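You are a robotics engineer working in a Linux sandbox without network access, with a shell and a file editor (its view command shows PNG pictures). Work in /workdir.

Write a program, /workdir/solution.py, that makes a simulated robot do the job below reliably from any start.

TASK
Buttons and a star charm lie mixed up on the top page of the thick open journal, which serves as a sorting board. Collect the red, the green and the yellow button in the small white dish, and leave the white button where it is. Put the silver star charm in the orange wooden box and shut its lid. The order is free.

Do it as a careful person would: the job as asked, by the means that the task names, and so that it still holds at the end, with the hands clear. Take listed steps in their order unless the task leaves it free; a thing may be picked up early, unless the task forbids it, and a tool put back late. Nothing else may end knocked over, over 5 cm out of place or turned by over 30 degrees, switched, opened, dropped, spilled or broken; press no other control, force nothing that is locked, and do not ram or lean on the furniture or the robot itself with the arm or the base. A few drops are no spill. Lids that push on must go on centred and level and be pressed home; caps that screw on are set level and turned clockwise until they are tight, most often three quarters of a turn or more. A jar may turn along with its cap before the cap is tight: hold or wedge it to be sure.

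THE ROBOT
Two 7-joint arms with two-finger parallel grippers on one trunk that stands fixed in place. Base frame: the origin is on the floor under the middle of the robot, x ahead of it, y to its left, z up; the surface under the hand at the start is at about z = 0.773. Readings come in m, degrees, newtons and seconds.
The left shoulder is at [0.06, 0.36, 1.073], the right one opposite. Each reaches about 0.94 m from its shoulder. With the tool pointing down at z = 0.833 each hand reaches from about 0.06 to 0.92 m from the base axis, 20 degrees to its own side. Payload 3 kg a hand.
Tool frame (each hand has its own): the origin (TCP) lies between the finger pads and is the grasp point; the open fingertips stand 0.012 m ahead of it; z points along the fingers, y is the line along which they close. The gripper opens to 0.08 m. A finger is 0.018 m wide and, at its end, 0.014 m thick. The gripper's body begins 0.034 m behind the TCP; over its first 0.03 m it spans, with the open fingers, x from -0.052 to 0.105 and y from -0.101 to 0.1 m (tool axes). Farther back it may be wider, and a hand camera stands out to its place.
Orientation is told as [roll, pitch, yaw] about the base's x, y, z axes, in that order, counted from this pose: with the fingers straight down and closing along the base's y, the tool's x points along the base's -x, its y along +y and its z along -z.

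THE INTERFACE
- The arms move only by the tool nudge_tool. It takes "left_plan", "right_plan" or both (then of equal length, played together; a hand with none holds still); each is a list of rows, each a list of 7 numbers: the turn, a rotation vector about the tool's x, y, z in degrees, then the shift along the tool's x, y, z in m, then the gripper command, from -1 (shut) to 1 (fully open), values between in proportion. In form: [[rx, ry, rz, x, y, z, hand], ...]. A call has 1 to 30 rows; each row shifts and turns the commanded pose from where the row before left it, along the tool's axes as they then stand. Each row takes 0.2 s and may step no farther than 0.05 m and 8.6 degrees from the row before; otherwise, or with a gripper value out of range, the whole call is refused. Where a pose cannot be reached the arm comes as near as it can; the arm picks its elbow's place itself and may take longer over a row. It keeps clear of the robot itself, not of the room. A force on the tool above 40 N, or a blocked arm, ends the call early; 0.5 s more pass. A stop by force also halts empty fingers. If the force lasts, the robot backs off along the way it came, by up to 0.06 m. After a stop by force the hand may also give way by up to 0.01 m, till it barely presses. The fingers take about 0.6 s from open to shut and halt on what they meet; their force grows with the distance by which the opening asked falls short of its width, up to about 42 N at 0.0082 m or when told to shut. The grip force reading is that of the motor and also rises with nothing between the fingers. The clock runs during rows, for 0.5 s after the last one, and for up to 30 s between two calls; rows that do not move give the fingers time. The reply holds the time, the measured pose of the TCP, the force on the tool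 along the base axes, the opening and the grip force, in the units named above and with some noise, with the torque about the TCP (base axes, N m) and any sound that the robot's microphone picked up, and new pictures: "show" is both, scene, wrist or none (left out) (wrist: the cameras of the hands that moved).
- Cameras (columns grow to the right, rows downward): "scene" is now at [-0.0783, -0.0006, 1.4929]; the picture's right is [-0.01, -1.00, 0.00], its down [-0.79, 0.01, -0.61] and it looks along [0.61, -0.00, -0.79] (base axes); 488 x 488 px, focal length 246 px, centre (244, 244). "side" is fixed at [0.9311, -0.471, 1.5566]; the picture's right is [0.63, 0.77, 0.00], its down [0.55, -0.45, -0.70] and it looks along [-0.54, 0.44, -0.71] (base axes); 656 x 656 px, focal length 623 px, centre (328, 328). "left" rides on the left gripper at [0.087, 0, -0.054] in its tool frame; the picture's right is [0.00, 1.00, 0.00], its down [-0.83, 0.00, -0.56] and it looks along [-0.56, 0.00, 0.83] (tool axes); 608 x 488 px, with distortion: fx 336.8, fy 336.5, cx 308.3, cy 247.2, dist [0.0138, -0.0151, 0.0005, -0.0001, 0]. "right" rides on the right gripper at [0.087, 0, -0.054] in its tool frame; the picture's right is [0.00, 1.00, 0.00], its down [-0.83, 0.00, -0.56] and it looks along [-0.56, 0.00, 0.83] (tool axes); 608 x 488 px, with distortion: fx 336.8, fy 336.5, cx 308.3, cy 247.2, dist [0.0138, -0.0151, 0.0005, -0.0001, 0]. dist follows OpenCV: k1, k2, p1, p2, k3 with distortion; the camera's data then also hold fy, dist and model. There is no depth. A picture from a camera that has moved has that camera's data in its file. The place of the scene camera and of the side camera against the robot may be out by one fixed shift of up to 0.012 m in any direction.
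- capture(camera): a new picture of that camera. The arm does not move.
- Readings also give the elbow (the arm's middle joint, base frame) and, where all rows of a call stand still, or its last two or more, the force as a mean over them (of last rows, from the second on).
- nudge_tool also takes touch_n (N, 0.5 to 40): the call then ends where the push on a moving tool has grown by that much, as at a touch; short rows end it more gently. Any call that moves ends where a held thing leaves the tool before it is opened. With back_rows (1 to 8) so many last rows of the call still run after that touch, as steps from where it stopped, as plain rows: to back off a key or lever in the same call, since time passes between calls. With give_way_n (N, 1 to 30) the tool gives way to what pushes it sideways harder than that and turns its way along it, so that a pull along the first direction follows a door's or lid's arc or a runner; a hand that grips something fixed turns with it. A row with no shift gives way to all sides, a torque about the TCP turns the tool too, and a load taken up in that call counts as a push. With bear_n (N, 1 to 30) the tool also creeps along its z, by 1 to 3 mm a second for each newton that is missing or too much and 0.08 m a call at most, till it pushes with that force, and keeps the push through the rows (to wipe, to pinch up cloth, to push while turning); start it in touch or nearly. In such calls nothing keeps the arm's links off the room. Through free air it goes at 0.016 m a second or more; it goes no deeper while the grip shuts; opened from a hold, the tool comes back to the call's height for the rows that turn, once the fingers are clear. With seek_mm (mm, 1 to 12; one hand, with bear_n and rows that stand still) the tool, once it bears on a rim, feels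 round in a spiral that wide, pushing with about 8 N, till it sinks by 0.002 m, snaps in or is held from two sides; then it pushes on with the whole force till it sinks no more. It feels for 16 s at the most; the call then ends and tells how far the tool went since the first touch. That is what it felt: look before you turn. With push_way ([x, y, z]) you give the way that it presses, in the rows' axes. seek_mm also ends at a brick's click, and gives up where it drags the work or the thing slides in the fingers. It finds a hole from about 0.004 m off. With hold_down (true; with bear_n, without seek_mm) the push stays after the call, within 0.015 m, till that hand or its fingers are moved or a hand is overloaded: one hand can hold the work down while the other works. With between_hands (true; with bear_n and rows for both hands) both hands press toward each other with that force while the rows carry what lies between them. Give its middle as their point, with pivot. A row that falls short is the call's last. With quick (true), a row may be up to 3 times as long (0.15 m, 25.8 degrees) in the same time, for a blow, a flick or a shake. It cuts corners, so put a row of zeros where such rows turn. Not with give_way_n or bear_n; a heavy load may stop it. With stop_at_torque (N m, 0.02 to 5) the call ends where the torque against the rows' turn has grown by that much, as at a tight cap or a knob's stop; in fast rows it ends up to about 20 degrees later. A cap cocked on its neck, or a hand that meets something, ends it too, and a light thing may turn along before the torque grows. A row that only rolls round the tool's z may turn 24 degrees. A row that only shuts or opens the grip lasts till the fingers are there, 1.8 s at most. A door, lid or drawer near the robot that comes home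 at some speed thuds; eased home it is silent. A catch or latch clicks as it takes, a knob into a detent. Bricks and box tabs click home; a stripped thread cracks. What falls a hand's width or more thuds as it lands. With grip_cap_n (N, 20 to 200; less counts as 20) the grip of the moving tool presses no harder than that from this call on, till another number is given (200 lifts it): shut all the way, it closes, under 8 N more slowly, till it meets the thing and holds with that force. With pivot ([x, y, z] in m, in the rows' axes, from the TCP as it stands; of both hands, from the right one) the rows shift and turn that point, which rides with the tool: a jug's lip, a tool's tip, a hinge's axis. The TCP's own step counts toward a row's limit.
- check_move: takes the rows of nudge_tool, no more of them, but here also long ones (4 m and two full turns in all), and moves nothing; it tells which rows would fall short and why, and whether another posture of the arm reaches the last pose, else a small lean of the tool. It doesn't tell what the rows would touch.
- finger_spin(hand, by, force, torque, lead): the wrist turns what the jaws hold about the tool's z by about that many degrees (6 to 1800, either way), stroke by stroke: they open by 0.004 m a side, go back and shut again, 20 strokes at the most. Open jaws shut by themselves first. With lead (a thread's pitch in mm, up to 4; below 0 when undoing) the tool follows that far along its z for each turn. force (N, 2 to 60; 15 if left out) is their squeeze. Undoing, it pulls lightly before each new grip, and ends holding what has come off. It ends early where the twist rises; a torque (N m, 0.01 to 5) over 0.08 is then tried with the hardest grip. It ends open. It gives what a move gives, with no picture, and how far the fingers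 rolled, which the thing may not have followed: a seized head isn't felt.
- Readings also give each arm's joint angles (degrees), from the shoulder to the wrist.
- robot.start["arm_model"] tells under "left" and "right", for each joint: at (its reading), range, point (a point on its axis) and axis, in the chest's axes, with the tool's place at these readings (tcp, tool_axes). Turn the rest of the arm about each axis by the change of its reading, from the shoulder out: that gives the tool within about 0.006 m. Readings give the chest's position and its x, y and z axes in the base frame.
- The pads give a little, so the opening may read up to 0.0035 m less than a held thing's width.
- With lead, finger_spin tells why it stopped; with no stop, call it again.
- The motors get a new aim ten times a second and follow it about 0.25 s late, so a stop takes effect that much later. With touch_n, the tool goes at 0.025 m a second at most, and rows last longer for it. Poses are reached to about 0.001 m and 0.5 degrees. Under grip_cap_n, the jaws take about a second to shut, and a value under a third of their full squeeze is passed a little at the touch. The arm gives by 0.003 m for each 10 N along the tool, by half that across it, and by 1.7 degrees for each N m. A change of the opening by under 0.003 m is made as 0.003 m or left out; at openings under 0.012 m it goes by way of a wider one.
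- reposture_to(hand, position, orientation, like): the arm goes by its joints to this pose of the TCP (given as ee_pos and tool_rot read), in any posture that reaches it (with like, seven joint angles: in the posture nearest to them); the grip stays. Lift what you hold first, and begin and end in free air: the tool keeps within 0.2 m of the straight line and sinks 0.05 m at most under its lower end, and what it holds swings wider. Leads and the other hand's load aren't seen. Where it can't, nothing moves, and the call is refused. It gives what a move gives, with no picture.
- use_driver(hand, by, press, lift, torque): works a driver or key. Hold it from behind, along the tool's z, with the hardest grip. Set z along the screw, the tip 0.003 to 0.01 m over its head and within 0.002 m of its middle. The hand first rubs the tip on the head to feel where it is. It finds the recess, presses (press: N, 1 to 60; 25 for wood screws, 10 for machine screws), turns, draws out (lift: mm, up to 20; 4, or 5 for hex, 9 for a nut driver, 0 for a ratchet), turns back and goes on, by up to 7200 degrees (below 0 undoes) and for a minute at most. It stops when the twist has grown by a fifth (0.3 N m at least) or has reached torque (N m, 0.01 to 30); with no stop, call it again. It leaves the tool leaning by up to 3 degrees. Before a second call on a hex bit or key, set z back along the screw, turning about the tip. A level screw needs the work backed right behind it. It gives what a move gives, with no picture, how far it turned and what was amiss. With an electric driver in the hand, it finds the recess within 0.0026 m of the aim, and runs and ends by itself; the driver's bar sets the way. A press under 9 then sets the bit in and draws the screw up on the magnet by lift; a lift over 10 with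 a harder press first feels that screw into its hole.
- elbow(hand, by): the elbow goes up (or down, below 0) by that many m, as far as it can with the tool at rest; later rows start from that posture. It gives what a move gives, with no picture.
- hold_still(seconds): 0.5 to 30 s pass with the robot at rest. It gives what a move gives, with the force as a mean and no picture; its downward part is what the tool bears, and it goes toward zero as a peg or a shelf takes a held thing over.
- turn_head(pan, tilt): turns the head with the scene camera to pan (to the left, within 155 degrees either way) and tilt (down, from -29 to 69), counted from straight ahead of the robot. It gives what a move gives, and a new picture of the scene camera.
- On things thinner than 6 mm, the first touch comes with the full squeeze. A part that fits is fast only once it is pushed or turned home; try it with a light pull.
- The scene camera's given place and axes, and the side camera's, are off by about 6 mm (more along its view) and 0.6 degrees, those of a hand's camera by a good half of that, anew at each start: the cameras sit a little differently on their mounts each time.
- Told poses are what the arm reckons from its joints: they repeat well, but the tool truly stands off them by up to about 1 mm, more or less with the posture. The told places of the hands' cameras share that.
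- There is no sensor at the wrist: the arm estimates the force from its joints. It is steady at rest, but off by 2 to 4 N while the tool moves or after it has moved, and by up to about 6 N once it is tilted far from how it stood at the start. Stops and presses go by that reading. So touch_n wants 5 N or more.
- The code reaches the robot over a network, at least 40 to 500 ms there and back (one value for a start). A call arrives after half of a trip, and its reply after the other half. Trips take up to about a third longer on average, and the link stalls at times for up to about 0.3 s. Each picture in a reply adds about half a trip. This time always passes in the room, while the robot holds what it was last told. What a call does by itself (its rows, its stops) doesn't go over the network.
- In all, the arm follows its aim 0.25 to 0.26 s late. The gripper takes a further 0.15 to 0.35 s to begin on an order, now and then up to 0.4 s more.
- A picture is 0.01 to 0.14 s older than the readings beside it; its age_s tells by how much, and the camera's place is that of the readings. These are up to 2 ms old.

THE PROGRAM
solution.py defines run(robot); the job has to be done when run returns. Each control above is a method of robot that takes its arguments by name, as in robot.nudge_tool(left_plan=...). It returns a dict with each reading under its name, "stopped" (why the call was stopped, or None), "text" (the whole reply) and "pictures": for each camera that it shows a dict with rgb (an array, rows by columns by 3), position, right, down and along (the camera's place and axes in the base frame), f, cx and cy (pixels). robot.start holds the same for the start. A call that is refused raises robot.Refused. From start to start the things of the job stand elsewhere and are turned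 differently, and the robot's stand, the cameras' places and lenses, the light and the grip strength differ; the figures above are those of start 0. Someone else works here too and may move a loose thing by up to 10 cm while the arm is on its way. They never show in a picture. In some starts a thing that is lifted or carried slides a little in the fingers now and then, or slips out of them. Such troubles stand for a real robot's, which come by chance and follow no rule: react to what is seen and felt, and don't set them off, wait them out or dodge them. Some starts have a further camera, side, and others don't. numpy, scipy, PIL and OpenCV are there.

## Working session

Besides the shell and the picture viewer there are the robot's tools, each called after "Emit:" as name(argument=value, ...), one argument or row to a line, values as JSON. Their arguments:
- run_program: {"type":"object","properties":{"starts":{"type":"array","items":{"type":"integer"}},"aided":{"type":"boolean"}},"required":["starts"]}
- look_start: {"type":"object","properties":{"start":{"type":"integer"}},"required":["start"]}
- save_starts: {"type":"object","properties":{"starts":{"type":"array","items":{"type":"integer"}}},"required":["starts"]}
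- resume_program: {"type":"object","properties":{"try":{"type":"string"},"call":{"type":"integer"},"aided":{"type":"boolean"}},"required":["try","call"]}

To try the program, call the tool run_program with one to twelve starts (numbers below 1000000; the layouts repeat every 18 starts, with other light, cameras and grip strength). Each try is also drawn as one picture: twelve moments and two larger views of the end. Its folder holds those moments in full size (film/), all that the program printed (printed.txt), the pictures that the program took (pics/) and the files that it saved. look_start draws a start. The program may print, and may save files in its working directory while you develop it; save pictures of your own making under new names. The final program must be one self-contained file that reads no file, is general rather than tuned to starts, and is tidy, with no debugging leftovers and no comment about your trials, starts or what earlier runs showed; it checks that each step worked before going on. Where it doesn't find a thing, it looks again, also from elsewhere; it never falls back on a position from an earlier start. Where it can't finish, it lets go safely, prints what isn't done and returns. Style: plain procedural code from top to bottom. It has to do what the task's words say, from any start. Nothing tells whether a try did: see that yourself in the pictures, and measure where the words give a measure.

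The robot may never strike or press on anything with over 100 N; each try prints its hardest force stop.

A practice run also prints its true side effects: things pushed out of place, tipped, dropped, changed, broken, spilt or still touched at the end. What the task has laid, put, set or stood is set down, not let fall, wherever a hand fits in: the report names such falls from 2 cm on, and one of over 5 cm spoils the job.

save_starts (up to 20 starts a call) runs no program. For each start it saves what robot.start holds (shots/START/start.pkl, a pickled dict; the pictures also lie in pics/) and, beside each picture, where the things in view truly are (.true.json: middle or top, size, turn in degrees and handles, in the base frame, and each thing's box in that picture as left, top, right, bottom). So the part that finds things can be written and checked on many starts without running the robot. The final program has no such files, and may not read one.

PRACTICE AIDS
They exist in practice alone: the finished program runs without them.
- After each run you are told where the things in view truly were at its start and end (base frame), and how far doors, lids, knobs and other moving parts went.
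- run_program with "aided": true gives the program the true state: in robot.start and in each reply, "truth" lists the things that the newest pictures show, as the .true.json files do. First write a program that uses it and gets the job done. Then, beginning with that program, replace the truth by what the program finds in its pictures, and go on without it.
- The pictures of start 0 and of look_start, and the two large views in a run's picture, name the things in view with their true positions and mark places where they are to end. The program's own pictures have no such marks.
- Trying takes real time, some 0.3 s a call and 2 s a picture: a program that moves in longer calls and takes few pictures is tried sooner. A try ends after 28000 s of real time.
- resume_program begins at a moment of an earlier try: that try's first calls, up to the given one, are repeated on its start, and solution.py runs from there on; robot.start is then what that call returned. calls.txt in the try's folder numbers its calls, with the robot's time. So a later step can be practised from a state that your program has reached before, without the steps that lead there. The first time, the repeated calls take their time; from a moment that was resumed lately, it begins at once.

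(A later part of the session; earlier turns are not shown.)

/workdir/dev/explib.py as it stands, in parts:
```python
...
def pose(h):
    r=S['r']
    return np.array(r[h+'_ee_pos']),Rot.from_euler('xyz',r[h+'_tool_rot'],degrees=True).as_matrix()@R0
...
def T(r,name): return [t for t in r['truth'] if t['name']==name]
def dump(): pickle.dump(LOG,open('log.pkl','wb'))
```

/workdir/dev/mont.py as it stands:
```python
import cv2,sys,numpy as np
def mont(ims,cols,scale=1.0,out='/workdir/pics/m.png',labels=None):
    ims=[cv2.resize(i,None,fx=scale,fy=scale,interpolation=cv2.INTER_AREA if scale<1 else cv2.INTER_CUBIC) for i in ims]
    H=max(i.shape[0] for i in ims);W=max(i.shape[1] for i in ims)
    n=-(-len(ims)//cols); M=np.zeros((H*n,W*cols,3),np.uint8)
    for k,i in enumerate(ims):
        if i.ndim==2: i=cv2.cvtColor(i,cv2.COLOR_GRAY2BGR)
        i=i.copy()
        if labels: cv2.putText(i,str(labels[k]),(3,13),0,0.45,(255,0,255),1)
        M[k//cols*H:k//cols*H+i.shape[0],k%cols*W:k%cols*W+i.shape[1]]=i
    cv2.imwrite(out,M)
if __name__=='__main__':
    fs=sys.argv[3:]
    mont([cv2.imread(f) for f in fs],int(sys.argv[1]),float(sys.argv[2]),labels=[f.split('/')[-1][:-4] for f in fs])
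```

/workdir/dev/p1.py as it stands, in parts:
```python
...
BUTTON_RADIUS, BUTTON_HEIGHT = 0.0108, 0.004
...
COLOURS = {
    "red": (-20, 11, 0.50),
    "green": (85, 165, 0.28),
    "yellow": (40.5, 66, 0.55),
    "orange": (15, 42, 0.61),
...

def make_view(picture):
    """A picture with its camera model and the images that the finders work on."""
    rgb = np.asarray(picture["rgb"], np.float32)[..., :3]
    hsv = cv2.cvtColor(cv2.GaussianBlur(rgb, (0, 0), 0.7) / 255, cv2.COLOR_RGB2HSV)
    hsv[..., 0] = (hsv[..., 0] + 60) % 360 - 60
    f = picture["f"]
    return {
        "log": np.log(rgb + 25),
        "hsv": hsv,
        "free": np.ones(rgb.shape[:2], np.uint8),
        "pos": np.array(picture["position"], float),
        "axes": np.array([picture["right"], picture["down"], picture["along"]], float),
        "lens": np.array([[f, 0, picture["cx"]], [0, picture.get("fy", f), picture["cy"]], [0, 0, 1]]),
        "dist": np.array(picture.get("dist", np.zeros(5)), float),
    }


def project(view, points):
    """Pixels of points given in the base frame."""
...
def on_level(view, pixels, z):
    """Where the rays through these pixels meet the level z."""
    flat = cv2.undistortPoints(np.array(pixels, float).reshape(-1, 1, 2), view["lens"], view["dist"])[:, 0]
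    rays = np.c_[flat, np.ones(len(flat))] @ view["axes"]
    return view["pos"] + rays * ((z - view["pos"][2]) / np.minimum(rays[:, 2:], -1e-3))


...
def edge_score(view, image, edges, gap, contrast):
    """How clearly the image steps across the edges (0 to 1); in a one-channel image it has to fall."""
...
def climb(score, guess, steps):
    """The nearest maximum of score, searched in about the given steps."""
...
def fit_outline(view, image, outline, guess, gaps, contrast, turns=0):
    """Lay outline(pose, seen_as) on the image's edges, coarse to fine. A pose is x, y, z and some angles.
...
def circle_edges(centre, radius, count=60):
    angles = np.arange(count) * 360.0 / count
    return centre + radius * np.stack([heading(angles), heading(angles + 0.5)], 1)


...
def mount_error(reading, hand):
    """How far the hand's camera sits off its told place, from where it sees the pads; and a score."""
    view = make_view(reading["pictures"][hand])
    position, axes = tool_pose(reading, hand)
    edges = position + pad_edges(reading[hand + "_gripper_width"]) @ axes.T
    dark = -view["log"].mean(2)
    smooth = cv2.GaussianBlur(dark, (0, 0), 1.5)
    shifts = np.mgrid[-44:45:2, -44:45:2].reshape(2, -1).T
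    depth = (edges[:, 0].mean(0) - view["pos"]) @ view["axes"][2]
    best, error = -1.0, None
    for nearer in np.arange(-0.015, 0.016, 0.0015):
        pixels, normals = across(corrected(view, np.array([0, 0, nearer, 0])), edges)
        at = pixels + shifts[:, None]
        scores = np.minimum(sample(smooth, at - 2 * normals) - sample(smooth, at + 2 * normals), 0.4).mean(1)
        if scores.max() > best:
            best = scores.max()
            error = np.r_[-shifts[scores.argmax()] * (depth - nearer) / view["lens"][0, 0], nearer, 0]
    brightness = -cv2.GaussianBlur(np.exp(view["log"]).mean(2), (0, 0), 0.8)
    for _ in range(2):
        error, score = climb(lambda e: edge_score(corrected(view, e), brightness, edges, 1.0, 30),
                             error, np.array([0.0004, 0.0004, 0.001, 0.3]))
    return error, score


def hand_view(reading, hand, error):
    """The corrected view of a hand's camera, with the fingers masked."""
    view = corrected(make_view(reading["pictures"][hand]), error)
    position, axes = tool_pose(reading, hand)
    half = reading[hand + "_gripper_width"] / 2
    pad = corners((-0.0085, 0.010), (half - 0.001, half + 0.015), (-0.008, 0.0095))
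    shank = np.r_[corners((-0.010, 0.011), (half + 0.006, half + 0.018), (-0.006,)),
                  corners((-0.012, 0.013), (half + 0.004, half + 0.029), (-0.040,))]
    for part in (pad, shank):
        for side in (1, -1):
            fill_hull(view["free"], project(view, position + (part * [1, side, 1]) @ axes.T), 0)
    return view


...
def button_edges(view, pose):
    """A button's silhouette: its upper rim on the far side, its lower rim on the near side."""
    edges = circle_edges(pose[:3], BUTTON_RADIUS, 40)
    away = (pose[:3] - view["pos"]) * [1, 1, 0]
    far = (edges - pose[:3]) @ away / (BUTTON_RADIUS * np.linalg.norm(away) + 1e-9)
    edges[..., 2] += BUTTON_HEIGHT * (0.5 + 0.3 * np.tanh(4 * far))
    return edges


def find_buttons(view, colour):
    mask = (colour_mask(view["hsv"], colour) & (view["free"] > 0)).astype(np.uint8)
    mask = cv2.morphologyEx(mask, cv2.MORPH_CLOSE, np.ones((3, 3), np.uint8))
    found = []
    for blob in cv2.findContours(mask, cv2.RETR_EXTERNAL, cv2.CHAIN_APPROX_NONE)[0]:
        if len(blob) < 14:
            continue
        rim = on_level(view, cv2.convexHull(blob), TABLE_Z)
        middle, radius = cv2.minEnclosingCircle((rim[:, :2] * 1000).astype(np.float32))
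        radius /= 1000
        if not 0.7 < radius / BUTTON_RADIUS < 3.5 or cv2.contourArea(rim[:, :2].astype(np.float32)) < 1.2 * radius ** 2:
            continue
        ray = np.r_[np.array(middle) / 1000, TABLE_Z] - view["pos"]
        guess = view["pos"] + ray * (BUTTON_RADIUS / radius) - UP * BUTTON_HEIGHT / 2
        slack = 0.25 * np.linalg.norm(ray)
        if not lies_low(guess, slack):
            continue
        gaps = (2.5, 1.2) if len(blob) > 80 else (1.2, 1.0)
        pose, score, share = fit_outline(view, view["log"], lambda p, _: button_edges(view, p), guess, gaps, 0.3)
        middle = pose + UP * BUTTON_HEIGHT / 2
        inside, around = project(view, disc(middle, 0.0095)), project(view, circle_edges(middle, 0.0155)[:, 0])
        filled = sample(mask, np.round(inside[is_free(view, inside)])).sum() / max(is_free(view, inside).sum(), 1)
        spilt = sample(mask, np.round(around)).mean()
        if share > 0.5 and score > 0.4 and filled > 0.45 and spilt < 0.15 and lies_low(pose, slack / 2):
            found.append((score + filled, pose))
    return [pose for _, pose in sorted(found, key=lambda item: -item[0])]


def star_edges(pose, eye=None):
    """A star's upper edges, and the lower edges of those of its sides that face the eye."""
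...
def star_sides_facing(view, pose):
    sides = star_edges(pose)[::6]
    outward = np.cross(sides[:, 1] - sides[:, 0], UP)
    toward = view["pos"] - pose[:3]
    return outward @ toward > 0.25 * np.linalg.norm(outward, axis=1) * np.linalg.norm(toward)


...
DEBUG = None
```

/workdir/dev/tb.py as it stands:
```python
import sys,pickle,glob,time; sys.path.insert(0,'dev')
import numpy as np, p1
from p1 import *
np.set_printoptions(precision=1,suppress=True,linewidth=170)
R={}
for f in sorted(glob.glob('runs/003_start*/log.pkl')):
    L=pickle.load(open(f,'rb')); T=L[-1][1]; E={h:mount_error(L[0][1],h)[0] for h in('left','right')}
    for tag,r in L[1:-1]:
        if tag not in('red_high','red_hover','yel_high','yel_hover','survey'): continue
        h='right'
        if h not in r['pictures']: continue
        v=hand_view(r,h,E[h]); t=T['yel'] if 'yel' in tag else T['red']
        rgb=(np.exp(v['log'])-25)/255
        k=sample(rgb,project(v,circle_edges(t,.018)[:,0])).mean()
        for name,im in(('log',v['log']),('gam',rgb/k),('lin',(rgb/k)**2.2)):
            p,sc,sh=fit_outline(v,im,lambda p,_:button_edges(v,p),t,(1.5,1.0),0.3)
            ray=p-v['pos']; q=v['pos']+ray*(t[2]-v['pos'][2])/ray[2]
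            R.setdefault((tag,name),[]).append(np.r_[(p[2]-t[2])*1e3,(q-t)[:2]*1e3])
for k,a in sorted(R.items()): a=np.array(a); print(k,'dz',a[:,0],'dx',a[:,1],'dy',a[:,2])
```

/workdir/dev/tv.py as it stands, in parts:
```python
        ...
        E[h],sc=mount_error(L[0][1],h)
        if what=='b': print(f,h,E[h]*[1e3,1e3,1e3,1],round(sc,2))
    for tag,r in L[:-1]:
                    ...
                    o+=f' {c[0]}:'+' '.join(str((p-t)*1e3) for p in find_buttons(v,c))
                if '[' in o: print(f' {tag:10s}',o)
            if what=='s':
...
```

```bash
cd /workdir; python3 - <<'E'
import re
s=open('dev/tb.py').read()
s=s.replace("(('log',v['log']),('gam',rgb/k),('lin',(rgb/k)**2.2))","(('oppg',(rgb-rgb.mean(2,keepdims=True))/k),('oppl',((rgb/k)**2-((rgb/k)**2).mean(2,keepdims=True))),('oppn',v['log']-v['log'].mean(2,keepdims=True)))")
s=s.replace("'yel_hover','survey')","'yel_hover','survey','flip_high')")
open('dev/tb.py','w').write(s)
E
python3 dev/tb.py; python3 - <<'E'
import sys; sys.path.insert(0,'/workdir/dev')
import pickle,glob,cv2
from p1 import *
from mont import mont
ims=[]
for f in sorted(glob.glob('/workdir/runs/003_start*/log.pkl')):
    L=pickle.load(open(f,'rb')); T=L[-1][1]; E={h:mount_error(L[0][1],h)[0] for h in('left','right')}
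    for tag,r in L[1:-1]:
        for tg,h,t in(('flip_high','right',T['red']),('yel_high','right',T['yel']),('yel_hover','right',T['yel']),('flip_high','right',T['star']),('star_high','left',T['star']),('star_mid','left',T['star']),('star_hover','left',T['star']),('red_high','right',T['star'])):
            if tag==tg:
                v=hand_view(r,h,E[h]); u=project(v,t+[0,0,.002]); ims.append(cv2.getRectSubPix(r['pictures'][h]['rgb'][...,::-1].copy(),(84,84),tuple(u)))
mont(ims,8,2)
E
```

```text
('flip_high', 'oppg') dz [-5.5 -7.5 -5.6 -4. ] dx [-2.2  0.8 -2.2 -2.3] dy [-0.7 -0.1 -0.5 -1.5]
('flip_high', 'oppl') dz [-18.6 -17.1 -40.1 -15.4] dx [-2.8  0.  -1.7 -3. ] dy [-1.  -0.5 -0.2 -2.2]
('flip_high', 'oppn') dz [-4.6 -6.8 -3.7 -3.9] dx [-2.2  0.9 -2.2 -2.3] dy [-0.6 -0.1 -0.4 -1.5]
('red_high', 'oppg') dz [ -8.  -10.1  -8.   -6.9] dx [-0.1 -0.  -0.2  0.3] dy [-0.8  0.4 -0.   0.3]
('red_high', 'oppl') dz [ -9.3 -10.1  -9.3  -9.2] dx [0.8 0.8 0.9 1.2] dy [-0.8  0.4 -0.   0.2]
('red_high', 'oppn') dz [ -8.7 -12.7  -7.9  -7. ] dx [-0.2 -0.2 -0.3  0.2] dy [-0.7  0.4 -0.   0.3]
('red_hover', 'oppg') dz [-3.2 -4.3 -2.7 -3. ] dx [0.2 0.5 0.3 0.3] dy [-0.6  0.4  0.1  0.1]
('red_hover', 'oppl') dz [ 0.5  0.4 -1.1  1. ] dx [0.3 0.6 1.1 0.3] dy [-0.6  0.4  0.2  0.1]
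('red_hover', 'oppn') dz [-4.4 -6.  -3.4 -3.6] dx [0.1 0.4 0.2 0.3] dy [-0.6  0.3  0.1  0.1]
('survey', 'oppg') dz [-54.  -87.  -36.3 -31.2] dx [ 0.1 -0.2  2.   2.9] dy [-2.1 -1.6 -0.7  5.5]
('survey', 'oppl') dz [  5.8 -17.5 -29.2   9.1] dx [0.3 0.5 3.6 3.5] dy [-2.2 -1.6 -0.5  5.8]
('survey', 'oppn') dz [ -77.4 -156.5  -50.9  -45.3] dx [-0.1  0.2  1.5  2.5] dy [-2.3 -1.9 -0.8  5.1]
('yel_high', 'oppg') dz [-4.5 -7.3 -4.2 -5.5] dx [-1.5  1.4 -1.7 -1.2] dy [-1.  -0.1 -0.4 -1.6]
('yel_high', 'oppl') dz [-11.4  -9.7 -13.8  -9. ] dx [-2.2  0.9 -2.5 -1.7] dy [-1.5 -0.3 -0.9 -1.9]
('yel_high', 'oppn') dz [-4.6 -8.  -3.6 -6. ] dx [-1.5  1.5 -1.7 -1.2] dy [-1.  -0.2 -0.4 -1.6]
('yel_hover', 'oppg') dz [-2.7 -4.5 -2.6 -3.3] dx [-1.7  1.1 -1.7 -1.4] dy [-1.2 -0.5 -0.6 -1.5]
('yel_hover', 'oppl') dz [-11.1  -6.2 -11.5  -0.8] dx [-1.5  0.7 -1.9 -1.4] dy [ 0.2 -0.6  0.8 -1.5]
('yel_hover', 'oppn') dz [-3.3 -6.4 -3.7 -4.4] dx [-1.7  1.1 -1.7 -1.5] dy [-1.2 -0.5 -0.6 -1.5]
```

View /workdir/pics/m.png

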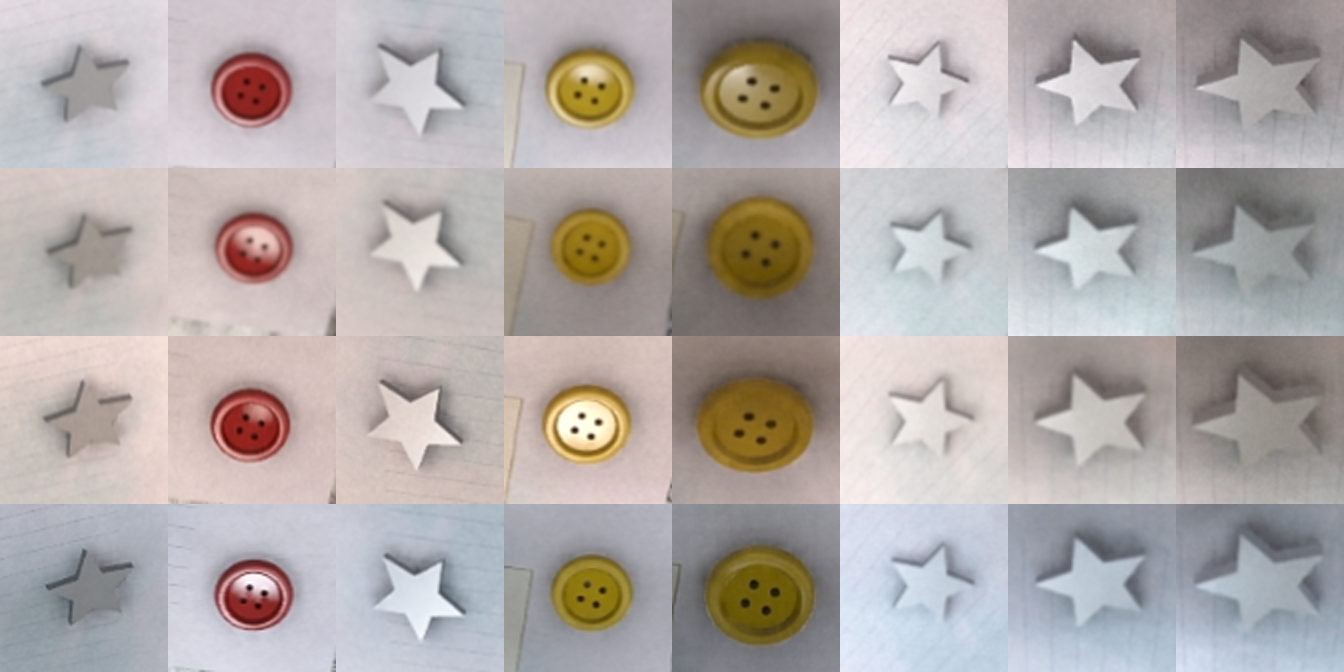

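```bash
cd /workdir; python3 - <<'E'
s=open('dev/p1.py').read()
s=s.replace('''def make_view(picture):
    """A picture with its camera model and the images that the finders work on."""
    rgb = np.asarray(picture["rgb"], np.float32)[..., :3]
''','''def white_balance(picture):
    """Gains that make the commonest pale colour of a picture neutral."""
    rgb = cv2.GaussianBlur(np.asarray(picture["rgb"], np.float32)[..., :3], (0, 0), 2)[::4, ::4].reshape(-1, 3)
    tint = np.log(rgb[(rgb.min(1) > 90) & (rgb.max(1) < 250)])
    tint -= tint.mean(1, keepdims=True)
    cast = np.zeros(3)
    for radius in (0.14, 0.10, 0.07, 0.05, 0.04):
        near = np.linalg.norm(tint - cast, axis=1) < radius
        if near.sum() > 200:
            cast = np.median(tint[near], axis=0)
    return np.exp(-cast).astype(np.float32)


def make_view(picture, gains):
    """A picture with its camera model and the images that the finders work on."""
    rgb = np.asarray(picture["rgb"], np.float32)[..., :3] * gains
''')
s=s.replace('''        "hsv": hsv,
''','''        "tint": (rgb - rgb.mean(2, keepdims=True)) / 255,
        "hsv": hsv,
''')
s=s.replace('view = make_view(reading["pictures"][hand])\n','view = make_view(reading["pictures"][hand], 1.0)\n')
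s=s.replace('def hand_view(reading, hand, error):','def hand_view(reading, hand, error, gains):').replace('make_view(reading["pictures"][hand]), error)','make_view(reading["pictures"][hand], gains), error)')
s=s.replace('''    edges = circle_edges(pose[:3], BUTTON_RADIUS, 40)
''','''    pixel = np.linalg.norm(pose[:3] - view["pos"]) / view["lens"][0, 0]
    edges = circle_edges(pose[:3], BUTTON_RADIUS - pixel, 40)     # the colour fades a pixel short of the rim
''')
s=s.replace('fit_outline(view, view["log"], lambda p, _: button_edges(view, p), guess, gaps, 0.3)','fit_outline(view, view["tint"], lambda p, _: button_edges(view, p), guess, gaps, 0.1)')
s=s.replace('''        if share > 0.5 and score > 0.4 and filled > 0.45''','''        if DEBUG is not None: DEBUG.append((pose, score, filled, spilt, share))
        if share > 0.5 and score > 0.25 and filled > 0.25''')
s=s.replace('"red": (-20, 11, 0.50)','"red": (-20, 12, 0.42)').replace('"yellow": (40.5, 66, 0.55)','"yellow": (41, 68, 0.48)').replace('"green": (85, 165, 0.28)','"green": (85, 160, 0.25)')
open('dev/p1.py','w').write(s)
s=open('dev/tv.py').read()
s=s.replace("hand_view(r,h,E[h])","hand_view(r,h,E[h],white_balance(L[0][1]['pictures'][h]))").replace("round(sc,2))","round(sc,2),white_balance(L[0][1]['pictures'][h]).round(2).tolist())")
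s=s.replace("if '[' in o: print(f' {tag:10s}',o)","if tag[:3] in('red','yel','fli'): print(f' {tag:10s}',o,[np.round(d[1:4],2).tolist() for d in p1.DEBUG])")
open('dev/tv.py','w').write(s)
E
python3 dev/tv.py b | cut -c1-190; python3 dev/tv.py s | cut -c1-150 | grep -E "star_|red_|flip|yel_hi"
```

```text
runs/003_start10/log.pkl left [ 1.8  0.8 -1.4  0.2] 0.71 [0.9399999976158142, 1.0099999904632568, 1.059999942779541]
runs/003_start10/log.pkl right [2.4 4.6 3.3 0.1] 0.67 [0.9900000095367432, 1.0099999904632568, 1.0]
 red_high    r:[-0.4 -0.7  0.7] g:[ 3.2 -0.7 -2.1] y:[ 2.2 -1.  -0.4] [[0.63, 1.0, 0.0], [0.46, 1.0, 0.0], [0.69, 1.0, 0.0]]
 red_hover   r:[ 0.4 -0.6 -0.2] g:[ 3.  -0.6 -0.7] y:[ 0.4 -1.1  1. ] [[0.48, 1.0, 0.0], [0.4, 1.0, 0.0], [0.68, 1.0, 0.0]]
 flip_high   r:[-0.8 -0.2  2.8] g:[-0.3 -0.7  2.6] y: [[0.53, 0.9, 0.0], [0.43, 0.96, 0.0]]
 yel_high    r:[-2.9 -0.6  0.5] g:[-2.4 -1.  -0.4] y:[-0.4 -0.7  1.9] [[0.6, 1.0, 0.0], [0.42, 0.98, 0.0], [0.6, 0.79, 0.0]]
 yel_hover   r:[-2.4 -0.5  0.9] g:[-3.9 -1.6 -0.8] y:[-1.2 -1.   0.6] [[0.6, 1.0, 0.0], [0.4, 1.0, 0.0], [0.55, 0.71, 0.0]]
runs/003_start16/log.pkl left [ 3.3 -0.4 -2.9  0.4] 0.59 [0.9800000190734863, 0.9800000190734863, 1.0299999713897705]
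runs/003_start16/log.pkl right [ 1.3  1.7 -4.4 -0.2] 0.62 [0.9599999785423279, 1.0, 1.0399999618530273]
 red_high    r:[ 0.2  0.4 -0.6] g:[ 6.2  1.  -5.7] y:[ 4.1  0.8 -2.4] [[0.6, 1.0, 0.0], [0.41, 1.0, 0.0], [0.67, 1.0, 0.0]]
 red_hover   r:[ 1.   0.3 -0.7] g:[ 4.5  0.6 -1.7] y:[ 3.3  0.5 -0.5] [[0.43, 1.0, 0.0], [0.38, 1.0, 0.0], [0.66, 1.0, 0.0]]
 flip_high   r:[2.1 0.4 2.5] g:[ 2.6 -0.   2.5] y: [[0.52, 0.49, 0.0], [0.4, 0.96, 0.0]]
 yel_high    r:[-0.2 -0.1 -0.2] g:[ 1.3 -0.2  0.3] y:[2.1 0.2 2.1] [[0.55, 1.0, 0.0], [0.32, 0.68, 0.0], [0.6, 1.0, 0.0]]
 yel_hover   r: g:[-0.3 -1.  -1.2] y:[ 1.3 -0.4  0.3] [[0.3, 1.0, 0.0], [0.55, 1.0, 0.0]]
runs/003_start3/log.pkl left [ 4. -0.  7. -0.] 0.6 [0.9300000071525574, 1.0, 1.090000033378601]
runs/003_start3/log.pkl right [ 0.1  3.   1.3 -0.1] 0.69 [0.9399999976158142, 1.0099999904632568, 1.059999942779541]
 red_high    r:[-0.8 -0.   1. ] g:[ 1.8 -0.  -0.5] y:[-1.9 -0.8  2.9] [[0.64, 1.0, 0.0], [0.47, 1.0, 0.0], [0.7, 1.0, 0.0]]
 red_hover   r:[-0.   0.1  0.3] g:[1.4 0.  0.6] y:[-1.9 -0.6  2.4] [[0.48, 1.0, 0.0], [0.39, 1.0, 0.0], [0.67, 1.0, 0.0]]
 flip_high   r:[-0.3  0.4  3.8] g:[-0.3 -0.2  3.1] y: [[0.56, 0.84, 0.0], [0.42, 0.96, 0.0]]
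 yel_high    r:[-0.4  0.8  2.4] g:[-1.5 -0.1  0.8] y: [[0.65, 1.0, 0.0], [0.44, 1.0, 0.0], [0.62, 0.24, 0.0]]
 yel_hover   r:[-0.   0.7  2.1] g:[-2.  -0.5  0.4] y:[-1.4 -0.4  0.4] [[0.63, 1.0, 0.0], [0.41, 1.0, 0.0], [0.57, 1.0, 0.0]]
runs/003_start4/log.pkl left [0.7 1.4 3.2 0.2] 0.63 [1.0199999809265137, 1.0, 0.9800000190734863]
runs/003_start4/log.pkl right [-2.7  2.  -2.4  0.5] 0.64 [1.0299999713897705, 1.0, 0.9700000286102295]
 red_high    r:[-0.1  0.2  0.8] g:[1.  0.7 1. ] y:[-2.8  0.6  4.2] [[0.59, 1.0, 0.0], [0.43, 1.0, 0.0], [0.66, 1.0, 0.0]]
 red_hover   r:[-0.2  0.1  0.5] g:[1.1 0.6 0.9] y:[-2.5  0.6  2.9] [[0.45, 1.0, 0.0], [0.39, 1.0, 0.0], [0.66, 1.0, 0.0]]
 flip_high   r:[-0.5 -0.7  3.7] g:[-0.7 -0.6  3.2] y: [[0.55, 0.59, 0.0], [0.44, 0.99, 0.0]]
 yel_high    r:[ 0.4 -1.6  3.2] g:[ 0.4 -1.5  2.7] y:[-0.3 -1.2  2.6] [[0.6, 1.0, 0.0], [0.41, 1.0, 0.0], [0.64, 1.0, 0.0]]
 yel_hover   r: g:[-1.1 -1.9  1. ] y:[-0.9 -1.3  0.9] [[0.36, 1.0, 0.0], [0.57, 1.0, 0.0]]
 red_high   ['[ 5.8  4.7 -8.7 53.6]', '[ -22.2 -148.2  -43.6   40.5]'] [[0.7, 0.02, 0.0], [0.54, 0.23, 0.05], [0.53, 0.49, 0.15]] 2.5
 red_hover  ['[-1.9 -0.4  2.9 53.6]'] [[0.75, 0.05, 0.01], [0.47, 0.17, 0.02], [0.45, 0.24, 0.05]] 1.6
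 flip_high  ['[-0.4  0.3  2.  54.3]', '[ -51.7 -310.3  -36.1   -3.3]', '[ -19.9 -147.   -44.    39.5]'] [[0.85, 0.02, 0.01], [0.75, 0.13, 0.02], [0.54
 yel_high   ['[ -53.3 -319.4  -43.2   -0.5]'] [[0.54, 0.1, 0.03], [0.46, 0.16, 0.03], [0.42, 0.39, 0.04]] 2.0
 star_high  ['[  4.6  -3.3 -11.4  53.9]', '[   3.3 -192.8  -36.1   61.9]', '[ 134.2 -198.    -0.2   52.8]', '[186.7  97.3 -14.4  22.1]'] [[0.86, 0.1, 
 star_mid   ['[ 1.8 -6.1 -8.2 54. ]'] [[0.93, 0.11, 0.02], [0.48, 0.06, 0.08], [0.47, 0.17, 0.12]] 2.0
 star_hover ['[ 0.3  1.2  1.1 53.9]', '[138.3 -65.3 -13.4  68.7]'] [[0.86, 0.09, 0.02], [0.51, 0.1, 0.03], [0.42, 0.06, 0.07]] 1.5
 red_high   ['[ 6.2  6.5 -9.6 53.8]', '[ -24.2 -144.6  -36.5   40.7]'] [[0.63, 0.03, 0.01], [0.53, 0.23, 0.07], [0.46, 0.5, 0.15]] 2.5
 red_hover  ['[-2.9 -0.2  3.8 54.2]'] [[0.76, 0.06, 0.01], [0.49, 0.17, 0.02], [0.48, 0.23, 0.11]] 1.7
 flip_high  ['[-1.3  2.4 -4.8 54.3]', '[ -43.7 -299.7  -29.8   -2.8]', '[ -17.4 -147.8  -46.5   40.8]'] [[0.9, 0.03, 0.02], [0.68, 0.13, 0.02], [0.52,
 yel_high   ['[  -1.2 -134.7  -28.9   41.6]'] [[0.57, 0.24, 0.06], [0.46, 0.18, 0.08], [0.42, 0.33, 0.02]] 2.1
 star_high  ['[  5.5  -3.1 -13.1  54.5]', '[ 197.6 -102.9  -49.5   31.1]'] [[0.81, 0.1, 0.02], [0.55, 0.05, 0.03], [0.51, 0.28, 0.03]] 2.7
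 star_mid   ['[ 1.3 -5.9 -8.4 54.2]'] [[0.91, 0.1, 0.02], [0.46, 0.1, 0.24], [0.43, 0.08, 0.0]] 2.1
 star_hover ['[-0.7  1.8  1.2 53.8]', '[136.4 -63.4 -11.9  70.5]'] [[0.77, 0.08, 0.03], [0.55, 0.07, 0.03], [0.48, 0.19, 0.06]] 1.7
 red_high   ['[-3.3 -1.1  6.9 53.9]', '[ -29.8 -137.3  -17.9   39. ]'] [[0.6, 0.02, 0.01], [0.53, 0.22, 0.09], [0.5, 0.01, 0.1]] 2.7
 red_hover  ['[-2.1 -0.   3.  53.7]', '[ -19.2 -151.4  -50.6   41.8]'] [[0.8, 0.07, 0.01], [0.51, 0.22, 0.05], [0.39, 0.17, 0.04]] 1.7
 flip_high  ['[-4.7  2.3 -5.8 53.8]', '[ -49.9 -306.4  -33.2   -2.9]', '[ -18.8 -145.5  -41.7   40.9]'] [[0.96, 0.03, 0.02], [0.7, 0.14, 0.03], [0.54,
 yel_high   [] [[0.45, 0.09, 0.02], [0.43, 0.01, 0.34], [0.36, 0.02, 0.22]] 2.0
 star_high  ['[ 4.9 -2.6 -9.9 53.8]', '[ -21.4 -145.5  -43.4   41.4]'] [[0.86, 0.11, 0.02], [0.53, 0.26, 0.04], [0.45, 0.33, 0.25]] 2.7
 star_mid   ['[ 1.8 -4.1 -5.2 53.9]'] [[0.91, 0.11, 0.02], [0.48, 0.15, 0.13], [0.38, 0.33, 0.06]] 2.0
 star_hover ['[ 0.4  1.2  1.5 53.8]', '[-80.9 -83.6 -25.7  40.1]'] [[0.78, 0.08, 0.02], [0.55, 0.19, 0.05], [0.41, 0.14, 0.06]] 1.4
 red_high   ['[-3.9 -1.   7.8 54.4]', '[ -14.3 -154.4  -64.1   40.7]'] [[0.61, 0.02, 0.01], [0.52, 0.26, 0.04], [0.47, 0.3, 0.09]] 2.5
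 red_hover  ['[-2.2  0.4  2.6 54.9]'] [[0.78, 0.03, 0.01], [0.43, 0.35, 0.03], [0.42, 0.18, 0.02]] 1.8
 flip_high  ['[-5.9  1.2 -6.4 54.5]', '[ -47.3 -308.4  -32.3   -2.7]'] [[0.96, 0.02, 0.01], [0.72, 0.13, 0.02], [0.5, 0.47, 0.08]] 2.2
 yel_high   [] [[0.47, 0.13, 0.09], [0.46, 0.07, 0.14], [0.38, 0.02, 0.16]] 2.0
 star_high  ['[  5.3  -1.9 -11.8  54.4]'] [[0.82, 0.07, 0.01], [0.52, 0.29, 0.03], [0.48, 0.09, 0.03]] 2.5
 star_mid   ['[ 1.7 -3.2 -6.2 54.1]'] [[0.93, 0.07, 0.02], [0.48, 0.03, 0.14], [0.46, 0.1, 0.13]] 1.8
 star_hover ['[ 0.2  1.9  0.4 53.9]', '[124.6 -53.   -6.3  64.3]'] [[0.83, 0.06, 0.02], [0.52, 0.01, 0.01], [0.47, 0.03, 0.23]] 1.4
```

```bash
cd /workdir; cat > dev/ts.py <<'E'
import sys; sys.path.insert(0,'/workdir/dev')
import pickle,glob,cv2,p1
from p1 import *
from mont import mont
np.set_printoptions(precision=2,suppress=True,linewidth=170)
V=[]
for f in sorted(glob.glob('/workdir/runs/003_start*/log.pkl')):
    L=pickle.load(open(f,'rb')); T=L[-1][1]; E={h:mount_error(L[0][1],h)[0] for h in('left','right')}
    for tag,r in L[1:-1]:
        for tg,h in(('flip_high','right'),('star_high','left'),('star_mid','left'),('star_hover','left'),('red_high','right'),('red_hover','right')):
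            if tag==tg: V.append((tag,hand_view(r,h,E[h],white_balance(L[0][1]['pictures'][h])),np.r_[T['star'][:2],.822,54]))
pickle.dump(V,open('dev/starV.pkl','wb'))
ims=[];G=[]
for tag,v,t in V:
    sm=cv2.GaussianBlur(v['log'],(0,0),.7); eye=star_sides_facing(v,t)
    def sc(q):
        p1.STAR_RADIUS,p1.STAR_NOTCH,p1.STAR_HEIGHT=q[3:]
        return edge_score(v,sm,star_edges(np.r_[q[0],q[1],.825-q[5],q[2]],eye),1,.15)
    best=max((climb(sc,np.array([t[0]+dx,t[1]+dy,54,.012,.005,.003]),np.array([3e-4,3e-4,1,3e-4,3e-4,3e-4])) for dx in(-.001,0,.001) for dy in(-.001,0,.001)),key=lambda a:a[1])
    q=best[0]; sc(q); G.append(q[3:]*1e3)
    if len(ims)<12:
        g=np.mgrid[-.018:.018:.0002,-.018:.018:.0002]; P=np.stack([g[0]+q[0],g[1]+q[1],g[0]*0+.825],-1)
        im=cv2.remap(np.exp(v['log'])-25,project(v,P).astype(np.float32),None,cv2.INTER_CUBIC)[...,::-1]
        im=np.clip((im-im.mean())*2.5+128,0,255).astype(np.uint8).copy()
        e=on_level(v,project(v,star_edges(np.r_[q[0],q[1],.825-q[5],q[2]],eye)[:,0]),.825)
        for x,y,_ in e: im[int((x-q[0]+.018)/.0002)%180,int((y-q[1]+.018)/.0002)%180]=(0,0,255)
        ims.append(im)
print(np.median(G,0),np.std(G,0))
mont(ims,6,1.2)
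E
python3 dev/ts.py
```

```text
[11.68  5.81  0.23] [0.47 0.55 1.62]
```

View /workdir/pics/m.png

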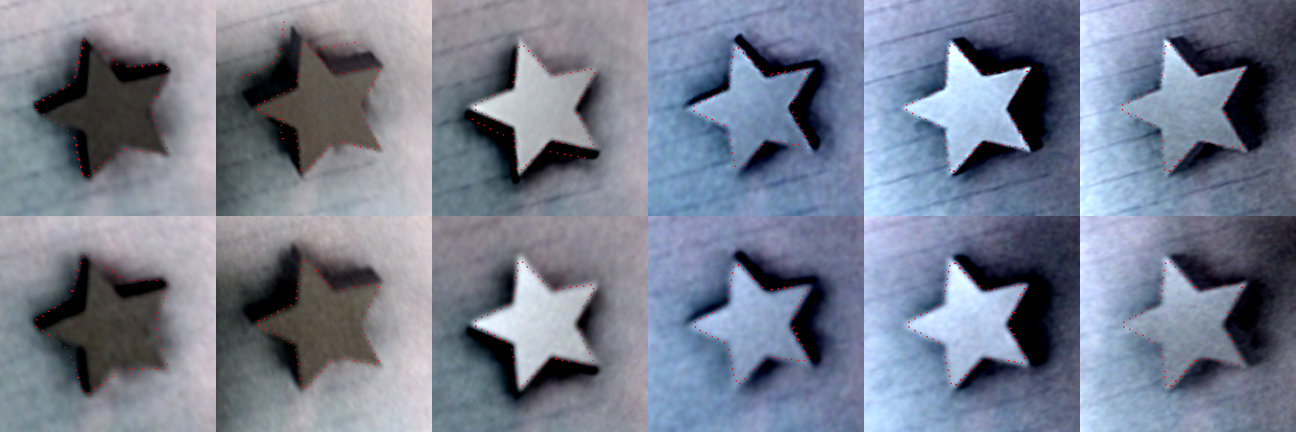

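```bash
cd /workdir; python3 dev/tv.py d | cut -c1-130 | head -40; python3 dev/tv.py x | cut -c1-130 | head -40
```

```text
 survey     ['[-0.8 -2.5  3.2]'] [[0.97, 1.0, 1.0], [0.58, 0.0, 1.0]] 0.2
 survey     ['[-2.6  2.7  7.9]'] [[0.96, 1.0, 1.0], [0.6, 0.0, 1.0]] 0.2
 flip_high  ['[1.5 0.7 3. ]'] [[0.98, 1.0, 0.73], [0.96, 1.0, 0.43]] 0.2
 dish_high  ['[-0.5  0.1  2.7]'] [[0.97, 1.0, 1.0], [0.56, 0.0, 1.0]] 0.2
 dish_hover ['[-0.7 -0.3  2. ]'] [[0.96, 1.0, 1.0], [0.5, 0.0, 0.43]] 0.2
 box_high   ['[1.4 1.1 2. ]'] [[0.97, 1.0, 1.0], [0.56, 0.05, 1.0]] 0.2
 box_hover  ['[1.2 0.9 1.5]'] [[0.98, 1.0, 0.65], [0.46, 0.03, 1.0]] 0.2
 survey     ['[-1.3 -2.6  5.7]'] [[0.98, 1.0, 1.0], [0.63, 0.83, 0.72]] 0.2
 survey     ['[-0.3  5.6  4.2]', '[-153.4  236.7   18.6]'] [[0.96, 1.0, 1.0], [0.71, 0.98, 0.68]] 0.2
 flip_high  ['[21.5  8.2  9.7]'] [[0.94, 1.0, 0.58], [0.47, 1.0, 1.0]] 0.2
 dish_high  ['[ 2.8 -0.9  2.6]'] [[0.98, 1.0, 1.0], [0.34, 0.1, 1.0]] 0.2
 dish_hover ['[ 0.8 -1.7  2. ]'] [[0.97, 1.0, 1.0], [0.3, 0.2, 0.87]] 0.1
 survey     ['[-0.4  0.2  4.2]', '[-215.6  201.3   27.3]'] [[0.98, 1.0, 1.0], [0.73, 0.88, 0.68]] 0.2
 survey     ['[-220.2  493.8    7.3]'] [[0.7, 0.88, 0.68], [0.6, 0.0, 1.0]] 0.2
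 yel_high   ['[157.2 170.3  -7.9]'] [[0.68, 0.97, 0.53], [0.37, 0.75, 1.0]] 0.3
 dish_high  ['[-0.4  0.1  2.3]'] [[0.98, 1.0, 1.0], [0.6, 0.43, 0.57]] 0.2
 dish_hover ['[-0.9  0.1  2.4]'] [[0.95, 1.0, 1.0], [0.64, 0.89, 0.58]] 0.2
 start      ['[-0.8 -0.5  4.6]'] [[0.98, 1.0, 1.0], [0.47, 0.62, 1.0]] 0.2
 survey     ['[-1.5  1.   6.1]', '[-233.1  -84.5   16.2]'] [[0.99, 1.0, 1.0], [0.71, 0.98, 0.68]] 0.2
 survey     ['[-2.2  3.6  5.8]', '[-235.1  204.3    3.5]'] [[0.97, 1.0, 1.0], [0.75, 1.0, 0.65]] 0.2
 dish_high  ['[-1.5 -0.8  2.2]'] [[0.97, 1.0, 1.0], [0.5, 0.0, 0.93]] 0.2
 dish_hover ['[-1.3 -0.2  2.3]'] [[0.97, 1.0, 1.0]] 0.1
 box_high   ['[0.5 5.4 1.6]'] [[0.97, 1.0, 0.68], [0.56, 0.54, 0.85]] 0.2
 survey     ['[ 1.4  4.6 -9.3 -0.2]'] [[0.65, 0.95, 0.88], [0.47, 0.66, 1.0]] 0.3
 survey     ['[-0.8 -6.6 -6.5 -0.5]'] [[0.65, 0.85, 1.0], [0.44, 0.66, 1.0]] 0.3
 flip_high  [] [[0.6, 0.98, 0.46], [0.37, 0.69, 0.82]] 0.3
 yel_high   [] [[0.3, 0.18, 1.0], [0.0, 0.94, 0.22]] 0.2
 dish_high  ['[-2.3  3.3 -0.7 -0.1]'] [[0.62, 0.97, 0.89], [0.26, 0.7, 0.9]] 0.3
 dish_hover [] [[0.48, 0.85, 0.35], [0.0, 0.87, 0.27]] 0.2
 box_high   ['[-0.4  1.8 -4.2  0.9]'] [[0.64, 0.96, 1.0], [0.2, 0.69, 1.0]] 0.3
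 box_hover  ['[-1.   0.4  1.3 -0.2]'] [[0.66, 0.96, 0.83], [0.18, 0.61, 0.97]] 0.3
 survey     ['[-0.6  4.2 -6.8  0.2]'] [[0.66, 0.93, 1.0], [0.44, 0.68, 1.0]] 0.3
 box_high   ['[-1.6  0.5 -0.9  0.3]'] [[0.63, 0.96, 1.0], [0.63, 0.96, 1.0]] 0.3
 box_hover  ['[-2.3  0.6  0.9  0.6]'] [[0.65, 0.97, 0.79], [0.14, 0.65, 0.9]] 0.3
 survey     ['[ 0.1 -0.6 -4.2  0.6]'] [[0.65, 0.89, 1.0], [0.53, 0.85, 1.0]] 0.3
 box_high   ['[ 1.3  1.2 -0.8  0.2]'] [[0.64, 0.96, 1.0], [0.17, 0.66, 1.0]] 0.3
 box_hover  ['[ 0.7  1.5 -1.5  0. ]'] [[0.63, 0.97, 0.82], [0.63, 0.97, 0.82]] 0.4
 start      ['[ 32.5 -64.3  -5.  -88.3]'] [[0.49, 0.58, 0.88], [0.46, 0.81, 0.64]] 0.3
 survey     ['[ 1.  10.4 -5.6  1.5]'] [[0.66, 0.94, 0.7], [0.59, 0.87, 0.36]] 0.3
 survey     ['[ 0.5 -2.1 -5.4  0.9]'] [[0.66, 0.91, 1.0], [0.37, 0.73, 1.0]] 0.3
 flip_high  ['[-1.2 -3.8  2.6  0. ]'] [[0.69, 0.94, 0.54], [0.69, 0.94, 0.54]] 0.3
 dish_high  ['[-4.5  3.4 -2.4 -0.3]'] [[0.68, 0.96, 0.81], [0.68, 0.96, 0.82]] 0.3
 dish_hover [] [[0.68, 0.98, 0.35], [0.53, 0.91, 0.54]] 0.3
 box_high   ['[ 1.5  0.6 -5.6 -0.5]'] [[0.65, 0.96, 1.0], [0.21, 0.66, 1.0]] 0.3
 box_hover  ['[ 0.7 -0.3 -0.5  0.3]'] [[0.67, 0.96, 0.81], [0.19, 0.64, 0.97]] 0.3
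```

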